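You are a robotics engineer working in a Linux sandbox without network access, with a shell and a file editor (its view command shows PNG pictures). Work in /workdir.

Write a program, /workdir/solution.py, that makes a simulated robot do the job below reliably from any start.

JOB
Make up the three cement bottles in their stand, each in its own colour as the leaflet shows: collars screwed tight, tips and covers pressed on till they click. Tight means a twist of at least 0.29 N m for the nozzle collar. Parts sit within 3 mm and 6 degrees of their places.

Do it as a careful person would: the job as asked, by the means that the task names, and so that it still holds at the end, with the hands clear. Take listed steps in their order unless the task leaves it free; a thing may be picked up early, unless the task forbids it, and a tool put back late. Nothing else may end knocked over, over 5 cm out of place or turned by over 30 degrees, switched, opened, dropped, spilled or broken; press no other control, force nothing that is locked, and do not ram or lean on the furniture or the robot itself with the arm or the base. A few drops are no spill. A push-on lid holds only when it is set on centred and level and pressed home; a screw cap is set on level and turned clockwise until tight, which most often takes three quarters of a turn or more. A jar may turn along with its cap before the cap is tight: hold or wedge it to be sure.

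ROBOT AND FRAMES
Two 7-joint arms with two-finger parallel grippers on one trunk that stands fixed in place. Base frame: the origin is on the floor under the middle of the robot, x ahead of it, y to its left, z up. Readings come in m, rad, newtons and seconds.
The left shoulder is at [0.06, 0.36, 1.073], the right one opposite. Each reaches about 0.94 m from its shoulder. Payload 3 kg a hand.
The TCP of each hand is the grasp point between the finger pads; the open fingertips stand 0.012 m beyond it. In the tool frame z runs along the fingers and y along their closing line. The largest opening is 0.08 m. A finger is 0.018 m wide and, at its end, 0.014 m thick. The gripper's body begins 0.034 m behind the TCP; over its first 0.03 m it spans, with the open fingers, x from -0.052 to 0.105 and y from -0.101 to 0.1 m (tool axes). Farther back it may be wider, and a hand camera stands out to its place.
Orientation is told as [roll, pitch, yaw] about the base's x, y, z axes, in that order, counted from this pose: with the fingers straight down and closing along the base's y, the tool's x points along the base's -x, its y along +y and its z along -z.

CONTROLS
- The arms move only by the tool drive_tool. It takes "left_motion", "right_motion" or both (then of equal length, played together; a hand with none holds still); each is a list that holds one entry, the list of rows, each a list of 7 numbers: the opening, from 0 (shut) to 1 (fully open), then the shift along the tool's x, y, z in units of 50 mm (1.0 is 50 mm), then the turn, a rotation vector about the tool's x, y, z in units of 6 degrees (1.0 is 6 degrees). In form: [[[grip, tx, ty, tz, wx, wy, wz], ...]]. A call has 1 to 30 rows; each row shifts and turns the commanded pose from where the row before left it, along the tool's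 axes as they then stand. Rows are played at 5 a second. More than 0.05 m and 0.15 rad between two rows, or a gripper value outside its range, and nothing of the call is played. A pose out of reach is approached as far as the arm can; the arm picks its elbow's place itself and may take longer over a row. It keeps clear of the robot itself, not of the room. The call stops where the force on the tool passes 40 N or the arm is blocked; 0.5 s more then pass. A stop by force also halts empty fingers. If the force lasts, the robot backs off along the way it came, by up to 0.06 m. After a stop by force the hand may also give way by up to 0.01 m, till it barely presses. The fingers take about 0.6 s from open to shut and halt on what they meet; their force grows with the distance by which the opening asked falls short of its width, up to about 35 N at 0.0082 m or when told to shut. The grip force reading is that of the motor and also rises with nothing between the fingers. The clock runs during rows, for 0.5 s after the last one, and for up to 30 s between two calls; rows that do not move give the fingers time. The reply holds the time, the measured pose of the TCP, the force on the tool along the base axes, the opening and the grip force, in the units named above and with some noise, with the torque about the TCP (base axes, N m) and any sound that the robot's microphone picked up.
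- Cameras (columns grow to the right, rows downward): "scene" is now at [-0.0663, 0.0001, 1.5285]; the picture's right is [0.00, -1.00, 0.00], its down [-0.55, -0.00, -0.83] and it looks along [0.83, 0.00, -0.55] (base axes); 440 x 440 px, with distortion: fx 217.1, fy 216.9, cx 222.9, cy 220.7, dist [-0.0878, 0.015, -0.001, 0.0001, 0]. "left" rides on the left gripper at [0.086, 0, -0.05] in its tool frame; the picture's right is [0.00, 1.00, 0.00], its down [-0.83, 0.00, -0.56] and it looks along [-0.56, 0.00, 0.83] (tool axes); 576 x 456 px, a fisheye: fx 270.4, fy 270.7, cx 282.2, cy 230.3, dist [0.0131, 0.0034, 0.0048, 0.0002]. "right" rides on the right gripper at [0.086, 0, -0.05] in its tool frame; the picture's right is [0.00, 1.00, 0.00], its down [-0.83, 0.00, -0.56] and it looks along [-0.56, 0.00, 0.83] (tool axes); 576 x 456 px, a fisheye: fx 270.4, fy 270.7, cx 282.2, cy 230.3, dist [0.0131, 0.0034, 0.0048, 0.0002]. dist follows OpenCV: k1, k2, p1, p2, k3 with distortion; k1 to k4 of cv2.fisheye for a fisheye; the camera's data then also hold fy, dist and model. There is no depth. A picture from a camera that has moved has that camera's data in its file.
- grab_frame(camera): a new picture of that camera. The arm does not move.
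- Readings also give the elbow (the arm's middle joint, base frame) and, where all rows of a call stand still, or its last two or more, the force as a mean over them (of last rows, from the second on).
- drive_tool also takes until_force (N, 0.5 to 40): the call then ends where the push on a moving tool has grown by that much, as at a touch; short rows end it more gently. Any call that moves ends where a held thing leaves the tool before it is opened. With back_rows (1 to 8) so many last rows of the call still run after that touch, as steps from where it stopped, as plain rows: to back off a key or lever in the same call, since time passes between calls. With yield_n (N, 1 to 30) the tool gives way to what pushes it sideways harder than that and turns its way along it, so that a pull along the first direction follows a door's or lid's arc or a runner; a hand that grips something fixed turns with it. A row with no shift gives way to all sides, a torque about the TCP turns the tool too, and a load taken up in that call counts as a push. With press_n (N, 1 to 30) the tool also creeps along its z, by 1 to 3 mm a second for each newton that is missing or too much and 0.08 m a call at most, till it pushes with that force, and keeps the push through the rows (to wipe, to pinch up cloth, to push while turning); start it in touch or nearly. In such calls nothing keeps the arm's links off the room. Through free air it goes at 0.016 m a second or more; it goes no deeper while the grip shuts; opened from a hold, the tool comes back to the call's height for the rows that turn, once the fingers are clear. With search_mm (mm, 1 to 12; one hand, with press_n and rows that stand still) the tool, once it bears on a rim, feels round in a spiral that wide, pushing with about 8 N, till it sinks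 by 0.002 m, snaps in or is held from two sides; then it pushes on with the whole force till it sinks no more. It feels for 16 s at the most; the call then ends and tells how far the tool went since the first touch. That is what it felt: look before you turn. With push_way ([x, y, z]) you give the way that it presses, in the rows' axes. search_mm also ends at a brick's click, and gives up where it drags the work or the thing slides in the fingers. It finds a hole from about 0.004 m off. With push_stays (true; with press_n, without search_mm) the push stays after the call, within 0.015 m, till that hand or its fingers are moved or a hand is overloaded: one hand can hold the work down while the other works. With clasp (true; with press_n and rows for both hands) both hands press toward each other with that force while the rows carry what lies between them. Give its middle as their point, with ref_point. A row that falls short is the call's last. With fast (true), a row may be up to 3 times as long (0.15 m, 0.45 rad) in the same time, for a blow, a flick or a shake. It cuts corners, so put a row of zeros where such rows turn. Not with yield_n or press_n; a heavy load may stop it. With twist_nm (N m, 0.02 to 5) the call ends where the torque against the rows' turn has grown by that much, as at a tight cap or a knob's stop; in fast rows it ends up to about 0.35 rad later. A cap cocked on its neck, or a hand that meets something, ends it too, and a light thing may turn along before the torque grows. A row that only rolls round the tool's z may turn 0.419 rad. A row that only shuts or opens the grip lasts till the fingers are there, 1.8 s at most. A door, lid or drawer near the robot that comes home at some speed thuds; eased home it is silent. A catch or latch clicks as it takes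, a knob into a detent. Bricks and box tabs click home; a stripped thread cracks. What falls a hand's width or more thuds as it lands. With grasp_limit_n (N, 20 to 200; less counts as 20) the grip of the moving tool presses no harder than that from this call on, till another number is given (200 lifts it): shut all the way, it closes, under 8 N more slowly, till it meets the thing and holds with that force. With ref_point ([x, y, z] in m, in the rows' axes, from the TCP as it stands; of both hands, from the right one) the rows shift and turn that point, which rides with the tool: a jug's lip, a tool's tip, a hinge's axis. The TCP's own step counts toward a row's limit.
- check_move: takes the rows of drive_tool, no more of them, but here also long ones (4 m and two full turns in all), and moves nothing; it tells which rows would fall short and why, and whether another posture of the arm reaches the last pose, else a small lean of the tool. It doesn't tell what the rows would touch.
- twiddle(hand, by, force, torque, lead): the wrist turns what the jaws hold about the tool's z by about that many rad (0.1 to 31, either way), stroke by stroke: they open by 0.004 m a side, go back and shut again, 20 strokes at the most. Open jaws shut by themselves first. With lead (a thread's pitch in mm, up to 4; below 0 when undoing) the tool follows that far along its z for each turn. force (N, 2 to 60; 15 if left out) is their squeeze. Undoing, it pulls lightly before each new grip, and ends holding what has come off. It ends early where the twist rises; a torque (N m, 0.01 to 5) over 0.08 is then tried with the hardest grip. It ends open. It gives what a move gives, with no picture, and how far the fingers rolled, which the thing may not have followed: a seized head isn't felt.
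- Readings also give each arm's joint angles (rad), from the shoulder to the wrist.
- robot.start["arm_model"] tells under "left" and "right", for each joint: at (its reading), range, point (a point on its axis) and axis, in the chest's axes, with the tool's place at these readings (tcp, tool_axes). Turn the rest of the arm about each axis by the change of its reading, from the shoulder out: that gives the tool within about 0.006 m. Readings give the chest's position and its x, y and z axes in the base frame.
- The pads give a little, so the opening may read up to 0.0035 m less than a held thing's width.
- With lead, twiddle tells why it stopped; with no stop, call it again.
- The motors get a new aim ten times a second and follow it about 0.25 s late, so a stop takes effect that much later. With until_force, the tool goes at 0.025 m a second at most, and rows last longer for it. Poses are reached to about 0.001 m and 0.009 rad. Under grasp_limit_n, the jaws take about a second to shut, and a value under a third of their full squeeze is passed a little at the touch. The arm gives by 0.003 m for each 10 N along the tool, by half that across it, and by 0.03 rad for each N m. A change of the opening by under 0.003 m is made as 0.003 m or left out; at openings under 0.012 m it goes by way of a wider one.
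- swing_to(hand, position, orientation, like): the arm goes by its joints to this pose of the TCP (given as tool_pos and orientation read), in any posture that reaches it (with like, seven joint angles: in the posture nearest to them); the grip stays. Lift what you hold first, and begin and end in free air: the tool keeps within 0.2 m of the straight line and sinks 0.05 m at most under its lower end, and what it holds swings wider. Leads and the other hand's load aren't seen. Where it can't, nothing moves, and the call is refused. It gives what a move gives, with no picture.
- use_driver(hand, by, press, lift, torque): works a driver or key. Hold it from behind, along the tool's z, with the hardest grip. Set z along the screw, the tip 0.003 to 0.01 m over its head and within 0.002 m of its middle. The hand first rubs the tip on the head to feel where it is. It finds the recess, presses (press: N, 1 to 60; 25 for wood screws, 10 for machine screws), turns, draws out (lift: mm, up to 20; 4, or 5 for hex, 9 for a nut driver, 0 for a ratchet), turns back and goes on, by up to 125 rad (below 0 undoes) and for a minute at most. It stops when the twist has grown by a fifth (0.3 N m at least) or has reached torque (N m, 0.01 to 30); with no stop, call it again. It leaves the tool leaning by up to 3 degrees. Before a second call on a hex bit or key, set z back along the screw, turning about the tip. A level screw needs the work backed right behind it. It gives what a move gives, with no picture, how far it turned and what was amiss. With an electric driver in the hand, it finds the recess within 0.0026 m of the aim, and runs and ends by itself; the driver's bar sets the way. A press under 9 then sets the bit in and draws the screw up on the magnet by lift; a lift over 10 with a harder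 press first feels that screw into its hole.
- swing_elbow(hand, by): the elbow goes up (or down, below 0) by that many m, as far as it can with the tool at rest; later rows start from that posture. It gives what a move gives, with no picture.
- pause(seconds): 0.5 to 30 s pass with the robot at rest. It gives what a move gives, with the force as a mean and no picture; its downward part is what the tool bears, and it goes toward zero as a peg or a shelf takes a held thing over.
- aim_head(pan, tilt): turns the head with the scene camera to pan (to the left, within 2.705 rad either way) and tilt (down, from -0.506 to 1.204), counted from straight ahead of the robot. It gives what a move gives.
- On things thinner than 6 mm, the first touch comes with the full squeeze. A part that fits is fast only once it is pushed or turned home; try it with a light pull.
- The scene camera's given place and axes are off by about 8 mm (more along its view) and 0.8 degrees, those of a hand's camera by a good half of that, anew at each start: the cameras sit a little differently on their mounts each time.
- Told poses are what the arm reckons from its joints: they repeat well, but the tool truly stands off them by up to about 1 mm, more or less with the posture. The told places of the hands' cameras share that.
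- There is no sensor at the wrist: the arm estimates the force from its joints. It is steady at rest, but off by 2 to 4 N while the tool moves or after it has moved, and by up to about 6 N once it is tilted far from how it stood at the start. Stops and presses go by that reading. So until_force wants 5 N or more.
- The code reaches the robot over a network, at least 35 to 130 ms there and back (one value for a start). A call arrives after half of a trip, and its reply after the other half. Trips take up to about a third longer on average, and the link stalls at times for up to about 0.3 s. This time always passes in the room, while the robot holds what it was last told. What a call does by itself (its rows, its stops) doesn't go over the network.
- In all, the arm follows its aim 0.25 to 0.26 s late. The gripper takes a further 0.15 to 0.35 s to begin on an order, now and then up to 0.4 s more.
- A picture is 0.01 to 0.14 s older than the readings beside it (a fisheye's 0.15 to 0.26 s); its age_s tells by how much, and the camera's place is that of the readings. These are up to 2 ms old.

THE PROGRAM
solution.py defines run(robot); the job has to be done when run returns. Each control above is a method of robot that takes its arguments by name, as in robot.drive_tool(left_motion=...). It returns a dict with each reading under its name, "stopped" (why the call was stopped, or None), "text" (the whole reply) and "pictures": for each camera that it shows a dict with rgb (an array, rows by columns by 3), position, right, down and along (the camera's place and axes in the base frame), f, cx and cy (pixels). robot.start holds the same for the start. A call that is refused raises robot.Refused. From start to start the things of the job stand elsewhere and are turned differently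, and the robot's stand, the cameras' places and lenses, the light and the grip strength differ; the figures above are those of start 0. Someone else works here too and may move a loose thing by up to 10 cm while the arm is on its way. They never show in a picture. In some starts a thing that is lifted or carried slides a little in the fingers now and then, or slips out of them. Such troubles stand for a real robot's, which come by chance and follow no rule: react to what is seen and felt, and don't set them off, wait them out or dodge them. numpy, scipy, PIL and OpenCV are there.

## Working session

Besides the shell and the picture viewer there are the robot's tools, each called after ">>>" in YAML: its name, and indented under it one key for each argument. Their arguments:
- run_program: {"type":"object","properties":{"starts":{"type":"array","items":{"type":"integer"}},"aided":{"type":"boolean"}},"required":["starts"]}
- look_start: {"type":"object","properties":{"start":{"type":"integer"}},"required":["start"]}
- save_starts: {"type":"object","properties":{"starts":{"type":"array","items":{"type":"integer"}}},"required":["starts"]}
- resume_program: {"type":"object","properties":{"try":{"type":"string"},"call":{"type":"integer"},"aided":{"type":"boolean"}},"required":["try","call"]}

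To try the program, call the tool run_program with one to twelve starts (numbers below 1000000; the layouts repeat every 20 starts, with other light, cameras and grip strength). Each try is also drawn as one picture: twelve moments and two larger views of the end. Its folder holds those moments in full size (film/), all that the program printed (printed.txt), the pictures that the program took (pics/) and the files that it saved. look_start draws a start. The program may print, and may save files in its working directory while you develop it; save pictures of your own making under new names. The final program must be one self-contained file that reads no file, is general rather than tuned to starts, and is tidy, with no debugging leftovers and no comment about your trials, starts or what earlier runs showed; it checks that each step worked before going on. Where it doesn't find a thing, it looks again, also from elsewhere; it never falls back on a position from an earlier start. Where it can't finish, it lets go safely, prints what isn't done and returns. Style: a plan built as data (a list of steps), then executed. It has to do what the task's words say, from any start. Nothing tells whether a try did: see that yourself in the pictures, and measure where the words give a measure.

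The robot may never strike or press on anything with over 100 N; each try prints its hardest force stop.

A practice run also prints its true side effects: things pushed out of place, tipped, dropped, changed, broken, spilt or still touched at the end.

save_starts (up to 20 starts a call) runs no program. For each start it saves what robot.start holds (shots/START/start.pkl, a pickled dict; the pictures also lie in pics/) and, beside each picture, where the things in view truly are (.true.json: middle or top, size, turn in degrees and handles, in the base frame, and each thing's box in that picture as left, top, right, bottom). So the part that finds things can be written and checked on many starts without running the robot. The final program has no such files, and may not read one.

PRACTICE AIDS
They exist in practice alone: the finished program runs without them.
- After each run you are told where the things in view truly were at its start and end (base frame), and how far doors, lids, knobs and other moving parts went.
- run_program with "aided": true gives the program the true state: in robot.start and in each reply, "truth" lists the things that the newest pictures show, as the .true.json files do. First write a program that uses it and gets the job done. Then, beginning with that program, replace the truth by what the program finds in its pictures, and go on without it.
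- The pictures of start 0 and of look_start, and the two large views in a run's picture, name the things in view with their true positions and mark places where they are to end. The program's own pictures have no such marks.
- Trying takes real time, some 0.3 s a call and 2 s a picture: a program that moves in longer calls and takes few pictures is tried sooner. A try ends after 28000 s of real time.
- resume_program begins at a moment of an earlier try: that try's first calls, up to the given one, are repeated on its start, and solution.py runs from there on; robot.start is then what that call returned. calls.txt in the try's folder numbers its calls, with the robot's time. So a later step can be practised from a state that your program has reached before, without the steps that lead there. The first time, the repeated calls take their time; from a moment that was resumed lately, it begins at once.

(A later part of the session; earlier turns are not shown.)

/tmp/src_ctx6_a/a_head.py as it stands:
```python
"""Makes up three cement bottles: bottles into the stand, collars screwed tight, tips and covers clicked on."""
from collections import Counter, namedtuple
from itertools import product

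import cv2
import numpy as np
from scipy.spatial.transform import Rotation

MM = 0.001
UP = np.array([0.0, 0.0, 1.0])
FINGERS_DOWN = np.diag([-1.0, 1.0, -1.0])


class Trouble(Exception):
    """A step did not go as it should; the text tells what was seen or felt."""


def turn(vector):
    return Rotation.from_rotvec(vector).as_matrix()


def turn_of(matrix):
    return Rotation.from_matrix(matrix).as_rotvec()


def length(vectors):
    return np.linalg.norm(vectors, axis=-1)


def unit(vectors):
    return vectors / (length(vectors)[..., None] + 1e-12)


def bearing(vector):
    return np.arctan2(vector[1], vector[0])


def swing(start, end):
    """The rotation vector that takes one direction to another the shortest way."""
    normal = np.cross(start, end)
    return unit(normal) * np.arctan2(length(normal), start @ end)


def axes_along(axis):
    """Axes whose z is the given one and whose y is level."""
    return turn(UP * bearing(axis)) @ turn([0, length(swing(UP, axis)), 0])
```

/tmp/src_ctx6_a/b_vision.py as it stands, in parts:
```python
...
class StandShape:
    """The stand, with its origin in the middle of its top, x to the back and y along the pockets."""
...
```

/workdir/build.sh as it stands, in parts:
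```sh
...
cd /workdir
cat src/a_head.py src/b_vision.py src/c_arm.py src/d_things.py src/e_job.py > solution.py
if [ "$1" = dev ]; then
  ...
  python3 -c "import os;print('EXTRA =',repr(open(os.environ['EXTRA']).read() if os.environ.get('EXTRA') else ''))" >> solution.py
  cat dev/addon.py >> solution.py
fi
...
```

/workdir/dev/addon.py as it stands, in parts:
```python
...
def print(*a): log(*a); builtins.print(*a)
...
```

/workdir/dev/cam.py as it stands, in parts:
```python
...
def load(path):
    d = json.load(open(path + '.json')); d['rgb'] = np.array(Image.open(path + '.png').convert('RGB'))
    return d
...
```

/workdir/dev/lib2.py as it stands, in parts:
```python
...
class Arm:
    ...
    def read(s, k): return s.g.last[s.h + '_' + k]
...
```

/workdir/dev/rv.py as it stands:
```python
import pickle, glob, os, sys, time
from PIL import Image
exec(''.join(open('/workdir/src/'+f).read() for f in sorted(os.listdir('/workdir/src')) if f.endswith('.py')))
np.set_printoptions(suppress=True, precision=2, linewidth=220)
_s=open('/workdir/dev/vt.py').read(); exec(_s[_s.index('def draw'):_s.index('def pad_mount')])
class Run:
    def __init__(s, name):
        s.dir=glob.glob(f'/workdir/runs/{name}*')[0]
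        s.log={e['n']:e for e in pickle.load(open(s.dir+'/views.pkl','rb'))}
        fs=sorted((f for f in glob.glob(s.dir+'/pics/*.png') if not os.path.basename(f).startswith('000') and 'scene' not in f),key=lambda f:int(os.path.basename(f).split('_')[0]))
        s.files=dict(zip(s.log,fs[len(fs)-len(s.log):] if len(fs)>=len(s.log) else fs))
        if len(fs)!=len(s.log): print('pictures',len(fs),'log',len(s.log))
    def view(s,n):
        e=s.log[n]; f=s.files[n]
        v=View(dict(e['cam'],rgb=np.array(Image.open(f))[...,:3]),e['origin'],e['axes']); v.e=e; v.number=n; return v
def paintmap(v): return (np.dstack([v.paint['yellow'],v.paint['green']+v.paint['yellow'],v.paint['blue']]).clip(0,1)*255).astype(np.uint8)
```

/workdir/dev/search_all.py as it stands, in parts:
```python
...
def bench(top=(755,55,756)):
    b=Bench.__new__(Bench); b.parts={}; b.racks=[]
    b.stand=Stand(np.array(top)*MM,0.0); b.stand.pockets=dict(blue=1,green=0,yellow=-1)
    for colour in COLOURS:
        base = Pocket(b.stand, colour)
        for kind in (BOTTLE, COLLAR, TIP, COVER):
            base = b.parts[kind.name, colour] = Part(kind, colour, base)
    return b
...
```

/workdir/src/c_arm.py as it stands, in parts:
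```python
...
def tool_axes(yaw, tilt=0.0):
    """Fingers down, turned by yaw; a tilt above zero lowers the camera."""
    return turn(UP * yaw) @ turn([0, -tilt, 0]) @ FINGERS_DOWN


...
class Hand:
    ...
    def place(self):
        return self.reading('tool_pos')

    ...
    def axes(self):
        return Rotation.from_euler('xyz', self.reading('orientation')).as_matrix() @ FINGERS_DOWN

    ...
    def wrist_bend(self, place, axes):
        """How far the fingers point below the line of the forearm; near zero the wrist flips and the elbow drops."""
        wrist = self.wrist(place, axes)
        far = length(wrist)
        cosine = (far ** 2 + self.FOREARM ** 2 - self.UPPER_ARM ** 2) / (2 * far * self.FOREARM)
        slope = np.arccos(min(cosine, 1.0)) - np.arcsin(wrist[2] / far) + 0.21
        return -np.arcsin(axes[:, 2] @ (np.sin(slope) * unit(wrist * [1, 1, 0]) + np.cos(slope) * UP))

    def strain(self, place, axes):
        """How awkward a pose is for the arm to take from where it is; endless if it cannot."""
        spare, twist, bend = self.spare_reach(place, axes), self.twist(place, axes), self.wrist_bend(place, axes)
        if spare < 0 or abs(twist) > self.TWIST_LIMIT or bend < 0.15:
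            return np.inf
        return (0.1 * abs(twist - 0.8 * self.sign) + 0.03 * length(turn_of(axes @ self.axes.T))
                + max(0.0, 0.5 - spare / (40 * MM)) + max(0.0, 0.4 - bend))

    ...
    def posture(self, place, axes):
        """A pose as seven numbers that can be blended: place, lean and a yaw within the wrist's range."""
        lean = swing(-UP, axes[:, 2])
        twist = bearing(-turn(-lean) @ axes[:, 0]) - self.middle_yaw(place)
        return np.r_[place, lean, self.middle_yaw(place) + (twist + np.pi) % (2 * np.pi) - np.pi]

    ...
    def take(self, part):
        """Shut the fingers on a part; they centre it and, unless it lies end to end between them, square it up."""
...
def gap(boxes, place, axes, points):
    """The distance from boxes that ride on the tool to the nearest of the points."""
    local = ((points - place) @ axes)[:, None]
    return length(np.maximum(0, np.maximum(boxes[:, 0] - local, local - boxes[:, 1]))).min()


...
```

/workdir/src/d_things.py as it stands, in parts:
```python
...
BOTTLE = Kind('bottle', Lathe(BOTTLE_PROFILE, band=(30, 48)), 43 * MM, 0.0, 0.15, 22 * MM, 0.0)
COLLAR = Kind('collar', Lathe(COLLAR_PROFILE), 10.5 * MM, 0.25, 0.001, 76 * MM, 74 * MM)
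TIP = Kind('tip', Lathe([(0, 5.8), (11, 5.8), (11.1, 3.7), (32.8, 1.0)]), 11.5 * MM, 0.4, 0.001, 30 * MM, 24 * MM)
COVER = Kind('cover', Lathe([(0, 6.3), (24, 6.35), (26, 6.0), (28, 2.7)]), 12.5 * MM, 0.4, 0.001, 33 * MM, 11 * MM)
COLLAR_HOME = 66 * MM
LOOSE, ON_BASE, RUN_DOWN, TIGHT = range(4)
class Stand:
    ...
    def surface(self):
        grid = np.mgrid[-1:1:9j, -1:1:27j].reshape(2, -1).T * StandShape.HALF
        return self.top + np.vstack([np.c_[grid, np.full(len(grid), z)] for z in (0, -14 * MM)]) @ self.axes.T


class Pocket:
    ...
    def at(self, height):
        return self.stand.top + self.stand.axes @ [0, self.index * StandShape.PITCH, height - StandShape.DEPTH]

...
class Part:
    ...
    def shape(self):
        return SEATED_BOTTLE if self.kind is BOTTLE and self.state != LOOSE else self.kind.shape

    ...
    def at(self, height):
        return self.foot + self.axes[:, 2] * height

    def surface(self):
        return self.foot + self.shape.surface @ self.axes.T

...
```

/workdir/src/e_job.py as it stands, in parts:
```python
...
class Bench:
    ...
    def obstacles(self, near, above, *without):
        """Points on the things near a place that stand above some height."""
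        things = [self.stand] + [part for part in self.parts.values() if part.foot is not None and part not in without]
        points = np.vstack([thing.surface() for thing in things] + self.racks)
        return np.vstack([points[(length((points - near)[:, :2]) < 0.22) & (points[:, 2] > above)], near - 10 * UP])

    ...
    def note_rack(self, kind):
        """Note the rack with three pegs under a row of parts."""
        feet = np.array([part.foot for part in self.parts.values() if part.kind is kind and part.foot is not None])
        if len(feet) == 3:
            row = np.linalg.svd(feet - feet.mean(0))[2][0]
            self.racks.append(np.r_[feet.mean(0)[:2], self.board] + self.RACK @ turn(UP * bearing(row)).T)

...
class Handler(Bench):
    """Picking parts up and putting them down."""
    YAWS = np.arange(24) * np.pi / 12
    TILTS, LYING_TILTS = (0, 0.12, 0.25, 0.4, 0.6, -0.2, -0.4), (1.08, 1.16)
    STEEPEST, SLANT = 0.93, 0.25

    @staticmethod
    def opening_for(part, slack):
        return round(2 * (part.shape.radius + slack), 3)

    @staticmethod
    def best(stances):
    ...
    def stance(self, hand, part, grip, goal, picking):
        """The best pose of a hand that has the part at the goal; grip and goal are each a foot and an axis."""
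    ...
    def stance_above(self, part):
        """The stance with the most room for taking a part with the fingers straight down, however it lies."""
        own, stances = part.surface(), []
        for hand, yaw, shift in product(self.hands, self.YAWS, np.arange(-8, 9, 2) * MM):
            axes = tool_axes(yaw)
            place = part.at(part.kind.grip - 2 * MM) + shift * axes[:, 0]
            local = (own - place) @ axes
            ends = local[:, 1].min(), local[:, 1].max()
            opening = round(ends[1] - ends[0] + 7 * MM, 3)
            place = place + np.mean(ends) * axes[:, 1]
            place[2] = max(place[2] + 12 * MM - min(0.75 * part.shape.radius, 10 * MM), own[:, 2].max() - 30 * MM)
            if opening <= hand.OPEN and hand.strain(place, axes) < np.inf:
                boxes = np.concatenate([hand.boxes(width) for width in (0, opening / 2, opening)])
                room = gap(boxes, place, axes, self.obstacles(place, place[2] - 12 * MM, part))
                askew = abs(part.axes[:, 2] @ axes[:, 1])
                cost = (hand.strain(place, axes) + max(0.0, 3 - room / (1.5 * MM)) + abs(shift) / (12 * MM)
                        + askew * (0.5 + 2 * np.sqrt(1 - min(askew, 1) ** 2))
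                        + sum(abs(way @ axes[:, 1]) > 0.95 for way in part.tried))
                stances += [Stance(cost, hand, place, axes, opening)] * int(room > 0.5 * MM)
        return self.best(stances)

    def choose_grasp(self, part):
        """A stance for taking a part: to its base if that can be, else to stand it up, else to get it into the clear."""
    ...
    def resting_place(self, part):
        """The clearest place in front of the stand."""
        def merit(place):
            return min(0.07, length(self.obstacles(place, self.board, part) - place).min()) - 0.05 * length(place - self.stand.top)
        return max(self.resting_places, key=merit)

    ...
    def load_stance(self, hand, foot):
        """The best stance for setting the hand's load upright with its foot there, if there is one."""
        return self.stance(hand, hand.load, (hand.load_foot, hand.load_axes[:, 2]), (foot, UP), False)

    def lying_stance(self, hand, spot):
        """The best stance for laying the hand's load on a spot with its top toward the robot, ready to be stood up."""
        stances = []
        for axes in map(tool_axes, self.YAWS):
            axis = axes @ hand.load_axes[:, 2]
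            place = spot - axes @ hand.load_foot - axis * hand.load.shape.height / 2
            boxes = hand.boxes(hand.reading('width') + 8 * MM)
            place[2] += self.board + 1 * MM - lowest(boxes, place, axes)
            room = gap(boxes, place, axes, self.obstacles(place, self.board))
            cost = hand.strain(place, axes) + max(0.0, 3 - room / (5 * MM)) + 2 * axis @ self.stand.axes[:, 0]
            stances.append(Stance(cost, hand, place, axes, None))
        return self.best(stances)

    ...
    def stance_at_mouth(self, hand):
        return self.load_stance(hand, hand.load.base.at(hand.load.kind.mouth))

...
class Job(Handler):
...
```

```bash
cd /workdir; cat > dev/plan_test.py <<'E'
exec(open('/workdir/dev/search_all.py').read().split("if __name__")[0])
st=pickle.load(open('/workdir/shots/0/start.pkl','rb'))
class Rb: start=st
HOME={('bottle','blue'):(720,385,728),('bottle','green'):(810,330,728),('bottle','yellow'):(810,435,728),('collar','green'):(830,-185,728),('collar','yellow'):(830,-245,728),('collar','blue'):(830,-305,728),
('tip','yellow'):(750,-185,736),('tip','blue'):(750,-235,736),('tip','green'):(750,-285,736),('cover','yellow'):(680,-185,736),('cover','green'):(680,-235,736),('cover','blue'):(680,-285,736)}
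def job(upto=None):
    j=Job(Rb); b=bench(); j.stand,j.parts=b.stand,b.parts
    for k,p in j.parts.items(): p.foot=np.array(HOME[k])*MM
    j.note_rack(TIP); j.note_rack(COVER)
    j.resting_places=[j.stand.top + j.stand.axes @ [-0.12, y, -StandShape.HEIGHT] for y in np.arange(-4, 6) * 0.03]
    for k in (BOTTLE,COLLAR,TIP,COVER):
        if k is upto: break
        for p in j.parts.values():
            if p.kind is k: p.foot=p.base.at(COLLAR_HOME if k is COLLAR else k.seat); p.state=ON_BASE
    return j
def desc(j,part,s):
    if not s: return 'NONE'
    p=s.hand.posture(s.place,s.axes)
    return f"{s.hand.side[0]} c {s.cost:.2f} yaw {np.degrees(p[6]):.0f} lean {np.degrees(length(p[3:6])):.0f} bend {s.hand.wrist_bend(s.place,s.axes):.2f} z {(s.place[2]-.728)/MM:.1f}"+(f" open {s.opening/MM:.0f} askew {abs(part.axes[:,2]@s.axes[:,1]):.2f}" if s.opening else '')
def chain(j,part):
    out=[]
    for _ in range(4):
        try: s=j.choose_grasp(part)
        except Trouble as t: return out+['FAIL']
        out.append(desc(j,part,s)); h=s.hand
        j.link.reply=dict(j.link.reply); j.link.reply[h.side+'_tool_pos']=s.place; j.link.reply[h.side+'_orientation']=Rotation.from_matrix(s.axes@FINGERS_DOWN).as_euler('xyz')
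        h.jaws=lambda o:None; h.take(part); j.link.reply[h.side+'_width']=np.ptp((h.load_foot+part.shape.surface@h.load_axes.T)[:,1])
        m=j.stance_at_mouth(h)
        if m: h.load=None; return out+['base '+desc(j,part,m._replace(opening=None))]
        spot=j.resting_place(part); u=j.load_stance(h,spot); m=u or j.lying_stance(h,spot)
        if not m: return out+['NOPLACE']
        ax=m.axes@h.load_axes[:,2]; out.append(('up ' if u else f'lay {np.degrees(bearing(ax)):.0f} ')+f'y {spot[1]/MM:.0f} '+desc(j,part,m._replace(opening=None))+(f' slant {np.degrees(length(swing(UP,ax))):.0f}' if u else ''))
        h.load=None
        if u: part.foot,part.axes=spot,np.eye(3)
        else: ax=unit(ax*[1,1,0]); part.foot,part.axes=spot-ax*part.shape.height/2+UP*part.shape.radius,axes_along(ax)
    return out+['LOOP']
if __name__=='__main__':
    for k in HOME:
        j=job(globals()[k[0].upper()]); t=time.time(); print(k,' | '.join(chain(j,j.parts[k])),round(time.time()-t,1))
    for k in (('tip','blue'),('cover','blue'),('collar','blue'),('bottle','blue')):
      for d in (30,120,200):
        j=job(globals()[k[0].upper()]); p=j.parts[k]; ax=turn(UP*np.radians(d))[:,0]
        mid=np.array({'tip':(715,-230,728),'cover':(715,-230,728),'collar':(800,-280,728),'bottle':(720,380,728)}[k[0]])*MM+UP*p.shape.radius
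        p.foot,p.axes=mid-ax*p.shape.height/2,axes_along(ax); t=time.time()
        print(k,d,' | '.join(chain(j,p)),round(time.time()-t,1))
E
python3 dev/plan_test.py
```

```text
('bottle', 'blue') l c 0.22 yaw 0 lean 0 bend 0.64 z 47.0 open 62 askew 0.00 | base l c 0.01 yaw -15 lean 0 bend 0.86 z 75.0 1.0
('bottle', 'green') l c 0.30 yaw 30 lean 0 bend 0.89 z 47.0 open 62 askew 0.00 | base l c 0.04 yaw -15 lean 0 bend 0.95 z 75.0 1.0
('bottle', 'yellow') l c 0.58 yaw -30 lean 0 bend 0.90 z 47.0 open 62 askew 0.00 | base l c 0.23 yaw -30 lean 0 bend 1.11 z 75.0 1.0
('collar', 'green') r c 1.06 yaw -30 lean 14 bend 0.66 z 15.1 open 46 askew 0.00 | base r c 0.62 yaw 30 lean 14 bend 0.69 z 97.1 1.0
('collar', 'yellow') r c 1.40 yaw 90 lean 14 bend 0.89 z 15.1 open 46 askew 0.00 | base r c 0.62 yaw 30 lean 14 bend 0.58 z 97.1 1.2
('collar', 'blue') r c 1.15 yaw 90 lean 23 bend 0.85 z 15.8 open 46 askew 0.00 | base r c 0.60 yaw 45 lean 23 bend 0.60 z 97.8 0.6
('tip', 'yellow') r c 1.11 yaw -45 lean 23 bend 0.40 z 23.8 open 32 askew 0.00 | base r c 0.72 yaw 0 lean 23 bend 0.42 z 117.8 1.1
('tip', 'blue') r c 1.15 yaw 90 lean 23 bend 0.58 z 23.8 open 32 askew 0.00 | base r c 0.67 yaw 60 lean 23 bend 0.67 z 117.8 0.7
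('tip', 'green') r c 1.11 yaw 75 lean 23 bend 0.45 z 23.8 open 32 askew 0.00 | base r c 0.67 yaw 60 lean 23 bend 0.53 z 117.8 0.8
('cover', 'yellow') l c 0.94 yaw -45 lean 23 bend 0.43 z 24.2 open 33 askew 0.00 | base l c 0.46 yaw -30 lean 23 bend 0.44 z 145.2 1.5
('cover', 'green') r c 1.09 yaw 90 lean 23 bend 0.42 z 24.2 open 33 askew 0.00 | base r c 0.48 yaw 30 lean 23 bend 0.49 z 145.2 0.9
('cover', 'blue') r c 1.11 yaw 90 lean 23 bend 0.45 z 24.2 open 33 askew 0.00 | base r c 0.49 yaw 30 lean 23 bend 0.64 z 145.2 0.6
('tip', 'blue') 30 r c 0.98 yaw 15 lean 0 bend 0.60 z 13.5 open 21 askew 0.26 | lay 120 y 55 r c -0.63 yaw 120 lean 0 bend 0.72 z 14.5 | l c 0.09 yaw -60 lean 0 bend 0.58 z 13.5 open 18 askew 0.00 | lay -180 y 55 l c -1.92 yaw 0 lean 0 bend 0.59 z 14.5 | r c 0.07 yaw 0 lean 0 bend 0.74 z 13.5 open 18 askew 0.00 | lay -180 y 55 r c -1.94 yaw 0 lean 0 bend 0.74 z 14.5 | r c 0.06 yaw 0 lean 0 bend 0.74 z 13.5 open 18 askew 0.00 | lay -180 y 55 r c -1.94 yaw 0 lean 0 bend 0.74 z 14.5 | LOOP 12.9
('tip', 'blue') 120 r c 1.16 yaw 15 lean 0 bend 0.61 z 13.5 open 40 askew 0.97 | lay 165 y 55 r c -1.87 yaw 60 lean 0 bend 0.72 z 14.5 | l c 0.03 yaw -15 lean 0 bend 0.59 z 13.5 open 18 askew 0.00 | lay -180 y 55 l c -1.94 yaw 0 lean 0 bend 0.59 z 14.5 | l c 0.06 yaw -0 lean 0 bend 0.58 z 13.5 open 18 askew 0.00 | lay -180 y 55 l c -1.95 yaw 0 lean 0 bend 0.59 z 14.5 | l c 0.05 yaw -0 lean 0 bend 0.58 z 13.5 open 18 askew 0.00 | lay -180 y 55 l c -1.95 yaw 0 lean 0 bend 0.59 z 14.5 | LOOP 12.6
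('tip', 'blue') 200 r c 0.56 yaw 15 lean 0 bend 0.62 z 13.5 open 19 askew 0.09 | lay -180 y 55 r c -1.93 yaw 0 lean 0 bend 0.73 z 14.5 | l c 0.05 yaw 0 lean 0 bend 0.58 z 13.5 open 18 askew 0.00 | lay -180 y 55 l c -1.95 yaw 0 lean 0 bend 0.59 z 14.5 | l c 0.05 yaw 0 lean 0 bend 0.58 z 13.5 open 18 askew 0.00 | lay -180 y 55 l c -1.95 yaw 0 lean 0 bend 0.59 z 14.5 | l c 0.05 yaw 0 lean 0 bend 0.58 z 13.5 open 18 askew 0.00 | lay -180 y 55 l c -1.95 yaw 0 lean 0 bend 0.59 z 14.5 | LOOP 11.8
('cover', 'blue') 30 r c 0.70 yaw 15 lean 0 bend 0.60 z 13.6 open 25 askew 0.26 | lay 120 y 55 r c -0.50 yaw 120 lean 0 bend 0.72 z 14.6 | l c 0.09 yaw -60 lean 0 bend 0.58 z 13.6 open 19 askew 0.00 | lay -180 y 55 l c -1.92 yaw 0 lean 0 bend 0.58 z 14.6 | r c 0.07 yaw 0 lean 0 bend 0.73 z 13.6 open 19 askew 0.00 | lay -180 y 55 r c -1.94 yaw 0 lean 0 bend 0.73 z 14.6 | r c 0.06 yaw 0 lean 0 bend 0.73 z 13.6 open 19 askew 0.00 | lay -180 y 55 r c -1.94 yaw 0 lean 0 bend 0.73 z 14.6 | LOOP 13.1
('cover', 'blue') 120 r c 1.00 yaw 15 lean 0 bend 0.61 z 13.6 open 36 askew 0.97 | lay 165 y 55 r c -1.87 yaw 60 lean 0 bend 0.72 z 14.6 | l c 0.03 yaw -15 lean 0 bend 0.58 z 13.6 open 19 askew 0.00 | lay -180 y 55 l c -1.94 yaw 0 lean 0 bend 0.58 z 14.6 | l c 0.06 yaw 0 lean 0 bend 0.58 z 13.6 open 19 askew 0.00 | lay -180 y 55 l c -1.95 yaw 0 lean 0 bend 0.58 z 14.6 | l c 0.05 yaw 0 lean 0 bend 0.58 z 13.6 open 19 askew 0.00 | lay -180 y 55 l c -1.95 yaw 0 lean 0 bend 0.58 z 14.6 | LOOP 12.9
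('cover', 'blue') 200 r c 0.23 yaw 15 lean 0 bend 0.62 z 13.6 open 21 askew 0.09 | lay -180 y 55 r c -1.93 yaw 0 lean 0 bend 0.73 z 14.6 | l c 0.05 yaw 0 lean 0 bend 0.58 z 13.6 open 19 askew 0.00 | lay -180 y 55 l c -1.95 yaw 0 lean 0 bend 0.58 z 14.6 | l c 0.05 yaw 0 lean 0 bend 0.58 z 13.6 open 19 askew 0.00 | lay -180 y 55 l c -1.95 yaw 0 lean 0 bend 0.58 z 14.6 | l c 0.05 yaw 0 lean 0 bend 0.58 z 13.6 open 19 askew 0.00 | lay -180 y 55 l c -1.95 yaw 0 lean 0 bend 0.58 z 14.6 | LOOP 12.4
('collar', 'blue') 30 r c 0.06 yaw 30 lean 0 bend 0.81 z 15.3 open 32 askew 0.00 | lay 120 y 55 r c -0.03 yaw 120 lean 0 bend 0.72 z 16.3 | l c 0.09 yaw -60 lean 0 bend 0.58 z 15.3 open 32 askew 0.00 | lay 180 y 55 l c -1.92 yaw 0 lean 0 bend 0.59 z 16.3 | r c 0.08 yaw 0 lean 0 bend 0.74 z 15.3 open 32 askew 0.00 | lay 180 y 55 r c -1.94 yaw 0 lean 0 bend 0.74 z 16.3 | r c 0.06 yaw 0 lean 0 bend 0.74 z 15.3 open 32 askew 0.00 | lay 180 y 55 r c -1.94 yaw 0 lean 0 bend 0.74 z 16.3 | LOOP 10.6
('collar', 'blue') 120 r c 0.15 yaw -60 lean 0 bend 0.84 z 15.3 open 32 askew 0.00 | lay 180 y 55 r c -1.91 yaw 0 lean 0 bend 0.74 z 16.3 | l c 0.05 yaw 0 lean 0 bend 0.59 z 15.3 open 32 askew 0.00 | lay 180 y 55 l c -1.95 yaw 0 lean 0 bend 0.59 z 16.3 | l c 0.05 yaw 0 lean 0 bend 0.59 z 15.3 open 32 askew 0.00 | lay 180 y 55 l c -1.95 yaw 0 lean 0 bend 0.59 z 16.3 | l c 0.05 yaw 0 lean 0 bend 0.59 z 15.3 open 32 askew 0.00 | lay 180 y 55 l c -1.95 yaw 0 lean 0 bend 0.59 z 16.3 | LOOP 11.1
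('collar', 'blue') 200 r c 0.24 yaw 15 lean 0 bend 0.86 z 15.3 open 33 askew 0.09 | lay -180 y 55 r c -1.93 yaw 0 lean 0 bend 0.74 z 16.3 | l c 0.05 yaw -0 lean 0 bend 0.59 z 15.3 open 32 askew 0.00 | lay -180 y 55 l c -1.95 yaw 0 lean 0 bend 0.59 z 16.3 | l c 0.05 yaw 0 lean 0 bend 0.59 z 15.3 open 32 askew 0.00 | lay -180 y 55 l c -1.95 yaw 0 lean 0 bend 0.59 z 16.3 | l c 0.05 yaw 0 lean 0 bend 0.59 z 15.3 open 32 askew 0.00 | lay -180 y 55 l c -1.95 yaw 0 lean 0 bend 0.59 z 16.3 | LOOP 11.6
('bottle', 'blue') 30 l c 0.06 yaw 30 lean 0 bend 0.61 z 23.0 open 49 askew 0.00 | lay 180 y 55 l c -1.66 yaw -180 lean 0 bend 0.58 z 24.0 | r c 0.06 yaw 0 lean 0 bend 0.72 z 23.0 open 49 askew 0.00 | lay 180 y 55 r c -1.94 yaw 0 lean 0 bend 0.72 z 24.0 | r c 0.06 yaw 0 lean 0 bend 0.72 z 23.0 open 49 askew 0.00 | lay 180 y 55 r c -1.94 yaw 0 lean 0 bend 0.72 z 24.0 | r c 0.06 yaw 0 lean 0 bend 0.72 z 23.0 open 49 askew 0.00 | lay 180 y 55 r c -1.94 yaw 0 lean 0 bend 0.72 z 24.0 | LOOP 4.6
('bottle', 'blue') 120 l c 1.19 yaw -30 lean 0 bend 0.59 z 23.0 open 69 askew 0.50 | lay 180 y 55 l c -1.94 yaw 0 lean 0 bend 0.59 z 24.0 | r c 0.06 yaw 0 lean 0 bend 0.72 z 23.0 open 49 askew 0.00 | lay 180 y 55 r c -1.94 yaw 0 lean 0 bend 0.72 z 24.0 | r c 0.06 yaw 0 lean 0 bend 0.72 z 23.0 open 49 askew 0.00 | lay 180 y 55 r c -1.94 yaw 0 lean 0 bend 0.72 z 24.0 | r c 0.06 yaw 0 lean 0 bend 0.72 z 23.0 open 49 askew 0.00 | lay 180 y 55 r c -1.94 yaw 0 lean 0 bend 0.72 z 24.0 | LOOP 4.3
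('bottle', 'blue') 200 l c 0.25 yaw 15 lean 0 bend 0.60 z 23.0 open 52 askew 0.09 | lay -180 y 55 l c -1.94 yaw 0 lean 0 bend 0.58 z 24.0 | l c 0.06 yaw 0 lean 0 bend 0.58 z 23.0 open 49 askew 0.00 | lay -180 y 55 l c -1.95 yaw 0 lean 0 bend 0.58 z 24.0 | l c 0.05 yaw 0 lean 0 bend 0.58 z 23.0 open 49 askew 0.00 | lay -180 y 55 l c -1.95 yaw 0 lean 0 bend 0.58 z 24.0 | l c 0.05 yaw 0 lean 0 bend 0.58 z 23.0 open 49 askew 0.00 | lay -180 y 55 l c -1.95 yaw 0 lean 0 bend 0.58 z 24.0 | LOOP 3.8
```

```bash
cd /workdir; cat > /tmp/t.py <<'E'
exec(open('/workdir/dev/plan_test.py').read().split("if __name__=='__main__':\n    for k in HOME")[0])
for k in (('tip','blue'),('cover','blue'),('collar','blue'),('bottle','blue')):
  for y in (55,-65,175):
    out=[]
    for d in range(90,271,15):
        j=job(globals()[k[0].upper()]); p=j.parts[k]; ax=turn(UP*np.radians(d))[:,0]
        spot=np.array((635,y,728))*MM
        p.foot,p.axes=spot+UP*p.shape.radius-ax*p.shape.height/2,axes_along(ax)
        o=''
        for h in j.hands:
            axis=tool_axes(0,1.08).T@UP; height=max(p.kind.grip,.0145)
            pick=j.stance(h,p,(h.PAD-axis*height,axis),(p.foot,ax),True)
            put=pick and j.stance(h,p,((p.foot-pick.place)@pick.axes,axis),(j.resting_place(p),UP),False)
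            o+=(h.side[0].upper() if put else h.side[0] if pick else '.')
        out.append(f'{d}:{o}')
    print(k[0],y,' '.join(out))
E
python3 /tmp/t.py
```

```text
tip 55 90:.. 105:.r 120:.r 135:.r 150:.r 165:.r 180:.. 195:.. 210:l. 225:l. 240:l. 255:l. 270:..
tip -65 90:.. 105:.. 120:.r 135:.r 150:.r 165:.. 180:.. 195:l. 210:l. 225:l. 240:l. 255:l. 270:l.
tip 175 90:.. 105:.. 120:.. 135:.r 150:.r 165:.r 180:.r 195:.r 210:.r 225:.. 240:l. 255:.. 270:..
cover 55 90:.. 105:.r 120:.r 135:.r 150:.r 165:.r 180:.. 195:.. 210:l. 225:l. 240:l. 255:l. 270:..
cover -65 90:.. 105:.. 120:.r 135:.r 150:.r 165:.. 180:.. 195:l. 210:l. 225:l. 240:l. 255:l. 270:l.
cover 175 90:.. 105:.. 120:.. 135:.r 150:.r 165:.r 180:.r 195:.r 210:.r 225:.. 240:l. 255:.. 270:..
collar 55 90:.. 105:.r 120:.r 135:.r 150:.r 165:.r 180:.. 195:.. 210:l. 225:l. 240:l. 255:l. 270:..
collar -65 90:.. 105:.. 120:.r 135:.r 150:.r 165:.. 180:.. 195:l. 210:l. 225:l. 240:l. 255:l. 270:l.
collar 175 90:.. 105:.. 120:.. 135:.r 150:.r 165:.r 180:.r 195:.r 210:.r 225:.. 240:l. 255:.. 270:..
bottle 55 90:.r 105:.r 120:.r 135:.r 150:.r 165:.r 180:.r 195:l. 210:l. 225:l. 240:l. 255:l. 270:l.
bottle -65 90:.r 105:.r 120:.r 135:.r 150:.r 165:.r 180:l. 195:l. 210:l. 225:l. 240:l. 255:l. 270:l.
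bottle 175 90:.. 105:.. 120:.r 135:.r 150:.r 165:.r 180:.r 195:.r 210:lr 225:l. 240:l. 255:l. 270:l.
```

```bash
cd /workdir; sed -i 's/(1.08, 1.16)$/(-1.08, -1.16)/' src/e_job.py; sed -i 's/tool_axes(0,1.08)/tool_axes(0,-1.08)/' /tmp/t.py; python3 /tmp/t.py
```

```text
tip 55 90:.. 105:.. 120:.R 135:.R 150:.R 165:.R 180:.. 195:.. 210:L. 225:L. 240:L. 255:.. 270:..
tip -65 90:.. 105:.. 120:.R 135:.R 150:.R 165:.. 180:.. 195:L. 210:L. 225:L. 240:.. 255:.. 270:.R
tip 175 90:L. 105:.. 120:.. 135:.R 150:.R 165:.R 180:.R 195:.R 210:.R 225:.. 240:LR 255:.. 270:..
cover 55 90:.. 105:.. 120:.R 135:.R 150:.R 165:.R 180:.. 195:.. 210:L. 225:L. 240:L. 255:.. 270:..
cover -65 90:.. 105:.. 120:.R 135:.R 150:.R 165:.. 180:.. 195:L. 210:L. 225:L. 240:.. 255:.. 270:.R
cover 175 90:L. 105:.. 120:.. 135:.R 150:.R 165:.R 180:.R 195:.R 210:.R 225:.. 240:LR 255:.. 270:..
collar 55 90:.. 105:.. 120:.R 135:.R 150:.R 165:.R 180:.. 195:.. 210:L. 225:L. 240:L. 255:.. 270:..
collar -65 90:.. 105:.. 120:.R 135:.R 150:.R 165:.. 180:.. 195:L. 210:L. 225:L. 240:.. 255:.. 270:.R
collar 175 90:L. 105:.. 120:.. 135:.R 150:.R 165:.R 180:.R 195:.R 210:.R 225:.. 240:LR 255:.. 270:..
bottle 55 90:L. 105:.. 120:.. 135:.R 150:.R 165:.R 180:.R 195:L. 210:L. 225:L. 240:L. 255:.. 270:.R
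bottle -65 90:L. 105:.. 120:.R 135:.R 150:.R 165:.R 180:L. 195:L. 210:L. 225:L. 240:L. 255:.R 270:.R
bottle 175 90:L. 105:L. 120:L. 135:.R 150:.R 165:.R 180:.R 195:.R 210:LR 225:L. 240:LR 255:LR 270:.R
```

```bash
cd /workdir; cat > dev/ed.py <<'E'
def sub(path, old, new):
    s=open(path).read(); assert s.count(old)==1, (path, old[:60], s.count(old)); open(path,'w').write(s.replace(old,new))
def between(path, a, b, new):
    s=open(path).read(); assert s.count(a)==1 and s.count(b)>=1, (a,b,s.count(a)); i=s.index(a); j=s.index(b,i); open(path,'w').write(s[:i]+new+s[j:])
H,V,C,D,J,A='src/a_head.py','src/b_vision.py','src/c_arm.py','src/d_things.py','src/e_job.py','dev/addon.py'
E
python3 - <<'E'
exec(open('dev/ed.py').read())
sub(J,"own, stances = part.surface(), []\n","own, others, stances = part.surface(), self.obstacles(part.foot, self.board, part), []\n")
sub(J,"room = gap(boxes, place, axes, self.obstacles(place, place[2] - 12 * MM, part))","room = gap(boxes, place, axes, others[others[:, 2] > place[2] - 12 * MM])")
sub(J,"near - 10 * UP])","near + 10 * UP])")
sub(J,"""            cost = hand.strain(place, axes) + max(0.0, 3 - room / (5 * MM)) + 2 * axis @ self.stand.axes[:, 0]
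""","""            askew = abs(abs(bearing(axis @ self.stand.axes)) - np.radians(145))
            cost = hand.strain(place, axes) + max(0.0, 3 - room / (5 * MM)) + 2 * askew
""")
sub(J,"with its top toward the robot, ready to be stood up","with its top slantwise to the robot, ready to be stood up")
E
sed -i "s/for k in HOME:\$/for k in HOME if len(sys.argv)>1 else ():/" dev/plan_test.py; python3 dev/plan_test.py | sed 's/ bend [0-9.]*//g; s/ y 55//g' | cut -c1-330
```

```text
('tip', 'blue') 30 r c 0.98 yaw 15 lean 0 z 13.5 open 21 askew 0.26 | lay 120 r c 1.24 yaw 120 lean 0 z 14.5 | r c 3.37 yaw -60 lean 28 z 16.1 open 32 askew 0.00 | up r c 0.24 yaw 120 lean 53 z 17.7 slant 9 | r c 1.12 yaw -30 lean 23 z 15.8 open 32 askew 0.00 | base r c 0.70 yaw 45 lean 23 z 117.8 3.3
('tip', 'blue') 120 r c 1.16 yaw 15 lean 0 z 13.5 open 40 askew 0.97 | lay 150 r c 0.21 yaw 45 lean 0 z 14.5 | r c 3.32 yaw -30 lean 28 z 16.1 open 32 askew 0.00 | up r c 0.23 yaw 120 lean 53 z 17.7 slant 9 | r c 1.09 yaw -30 lean 23 z 15.8 open 32 askew 0.00 | base r c 0.70 yaw 45 lean 23 z 117.8 3.9
('tip', 'blue') 200 r c 0.56 yaw 15 lean 0 z 13.5 open 19 askew 0.09 | lay -150 r c 0.19 yaw 30 lean 0 z 14.5 | l c 3.53 yaw 30 lean 28 z 16.1 open 32 askew 0.00 | up l c 0.24 yaw -120 lean 53 z 17.7 slant 9 | r c 1.10 yaw -30 lean 23 z 15.8 open 32 askew 0.00 | base r c 0.70 yaw 45 lean 23 z 117.8 4.2
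('cover', 'blue') 30 r c 0.70 yaw 15 lean 0 z 13.6 open 25 askew 0.26 | lay 120 r c 1.37 yaw 120 lean 0 z 14.6 | r c 3.37 yaw -60 lean 28 z 16.1 open 33 askew 0.00 | up r c 0.24 yaw 120 lean 53 z 17.7 slant 9 | r c 1.07 yaw -30 lean 23 z 16.2 open 33 askew 0.00 | base r c 0.48 yaw 15 lean 23 z 145.2 4.1
('cover', 'blue') 120 r c 1.00 yaw 15 lean 0 z 13.6 open 36 askew 0.97 | lay 150 r c 0.21 yaw 45 lean 0 z 14.6 | r c 3.32 yaw -30 lean 28 z 16.1 open 33 askew 0.00 | up r c 0.23 yaw 120 lean 53 z 17.7 slant 9 | r c 1.04 yaw -30 lean 23 z 16.2 open 33 askew 0.00 | base r c 0.48 yaw 15 lean 23 z 145.2 3.9
('cover', 'blue') 200 r c 0.23 yaw 15 lean 0 z 13.6 open 21 askew 0.09 | lay -150 r c 0.19 yaw 30 lean 0 z 14.6 | l c 3.53 yaw 30 lean 28 z 16.1 open 33 askew 0.00 | up l c 0.24 yaw -120 lean 53 z 17.7 slant 9 | r c 1.05 yaw -30 lean 23 z 16.2 open 33 askew 0.00 | base r c 0.48 yaw 15 lean 23 z 145.2 4.1
('collar', 'blue') 30 r c 0.06 yaw 30 lean 0 z 15.3 open 32 askew 0.00 | lay 120 r c 1.84 yaw 120 lean 0 z 16.3 | r c 3.08 yaw -60 lean 28 z 16.5 open 46 askew 0.00 | up r c 0.24 yaw 120 lean 53 z 16.7 slant 9 | l c 0.79 yaw 45 lean 14 z 15.1 open 46 askew 0.00 | base l c 0.62 yaw 0 lean 14 z 97.1 3.8
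('collar', 'blue') 120 r c 0.15 yaw -60 lean 0 z 15.3 open 32 askew 0.00 | lay -150 r c 0.23 yaw 30 lean 0 z 16.3 | l c 3.23 yaw 30 lean 28 z 16.5 open 46 askew 0.00 | up l c 0.24 yaw -120 lean 53 z 16.7 slant 9 | l c 0.79 yaw 45 lean 14 z 15.1 open 46 askew 0.00 | base l c 0.62 yaw 0 lean 14 z 97.1 3.7
('collar', 'blue') 200 r c 0.24 yaw 15 lean 0 z 15.3 open 33 askew 0.09 | lay -150 r c 0.19 yaw 30 lean 0 z 16.3 | l c 3.23 yaw 30 lean 28 z 16.5 open 46 askew 0.00 | up l c 0.24 yaw -120 lean 53 z 16.7 slant 9 | l c 0.79 yaw 45 lean 14 z 15.1 open 46 askew 0.00 | base l c 0.62 yaw 0 lean 14 z 97.1 3.9
('bottle', 'blue') 30 l c 0.06 yaw 30 lean 0 z 23.0 open 49 askew 0.00 | lay -150 l c 0.48 yaw -150 lean 0 z 24.0 | l c 2.40 yaw 26 lean 32 z 27.2 open 62 askew 0.00 | up l c 0.14 yaw 30 lean 53 z 45.3 slant 9 | l c 0.27 yaw -30 lean 0 z 47.0 open 62 askew 0.00 | base l c 0.01 yaw -15 lean 0 z 75.0 2.5
('bottle', 'blue') 120 l c 1.19 yaw -30 lean 0 z 23.0 open 69 askew 0.50 | lay 150 l c 0.18 yaw -30 lean 0 z 24.0 | r c 2.47 yaw -26 lean 32 z 27.2 open 62 askew 0.00 | up r c 0.19 yaw -45 lean 53 z 45.3 slant 9 | l c 0.22 yaw -30 lean 0 z 47.0 open 62 askew 0.00 | base l c 0.01 yaw -15 lean 0 z 75.0 2.3
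('bottle', 'blue') 200 l c 0.25 yaw 15 lean 0 z 23.0 open 52 askew 0.09 | lay 150 l c 0.20 yaw -30 lean 0 z 24.0 | r c 2.47 yaw -26 lean 32 z 27.2 open 62 askew 0.00 | up r c 0.19 yaw -45 lean 53 z 45.3 slant 9 | l c 0.25 yaw -30 lean 0 z 47.0 open 62 askew 0.00 | base l c 0.01 yaw -15 lean 0 z 75.0 2.4
```

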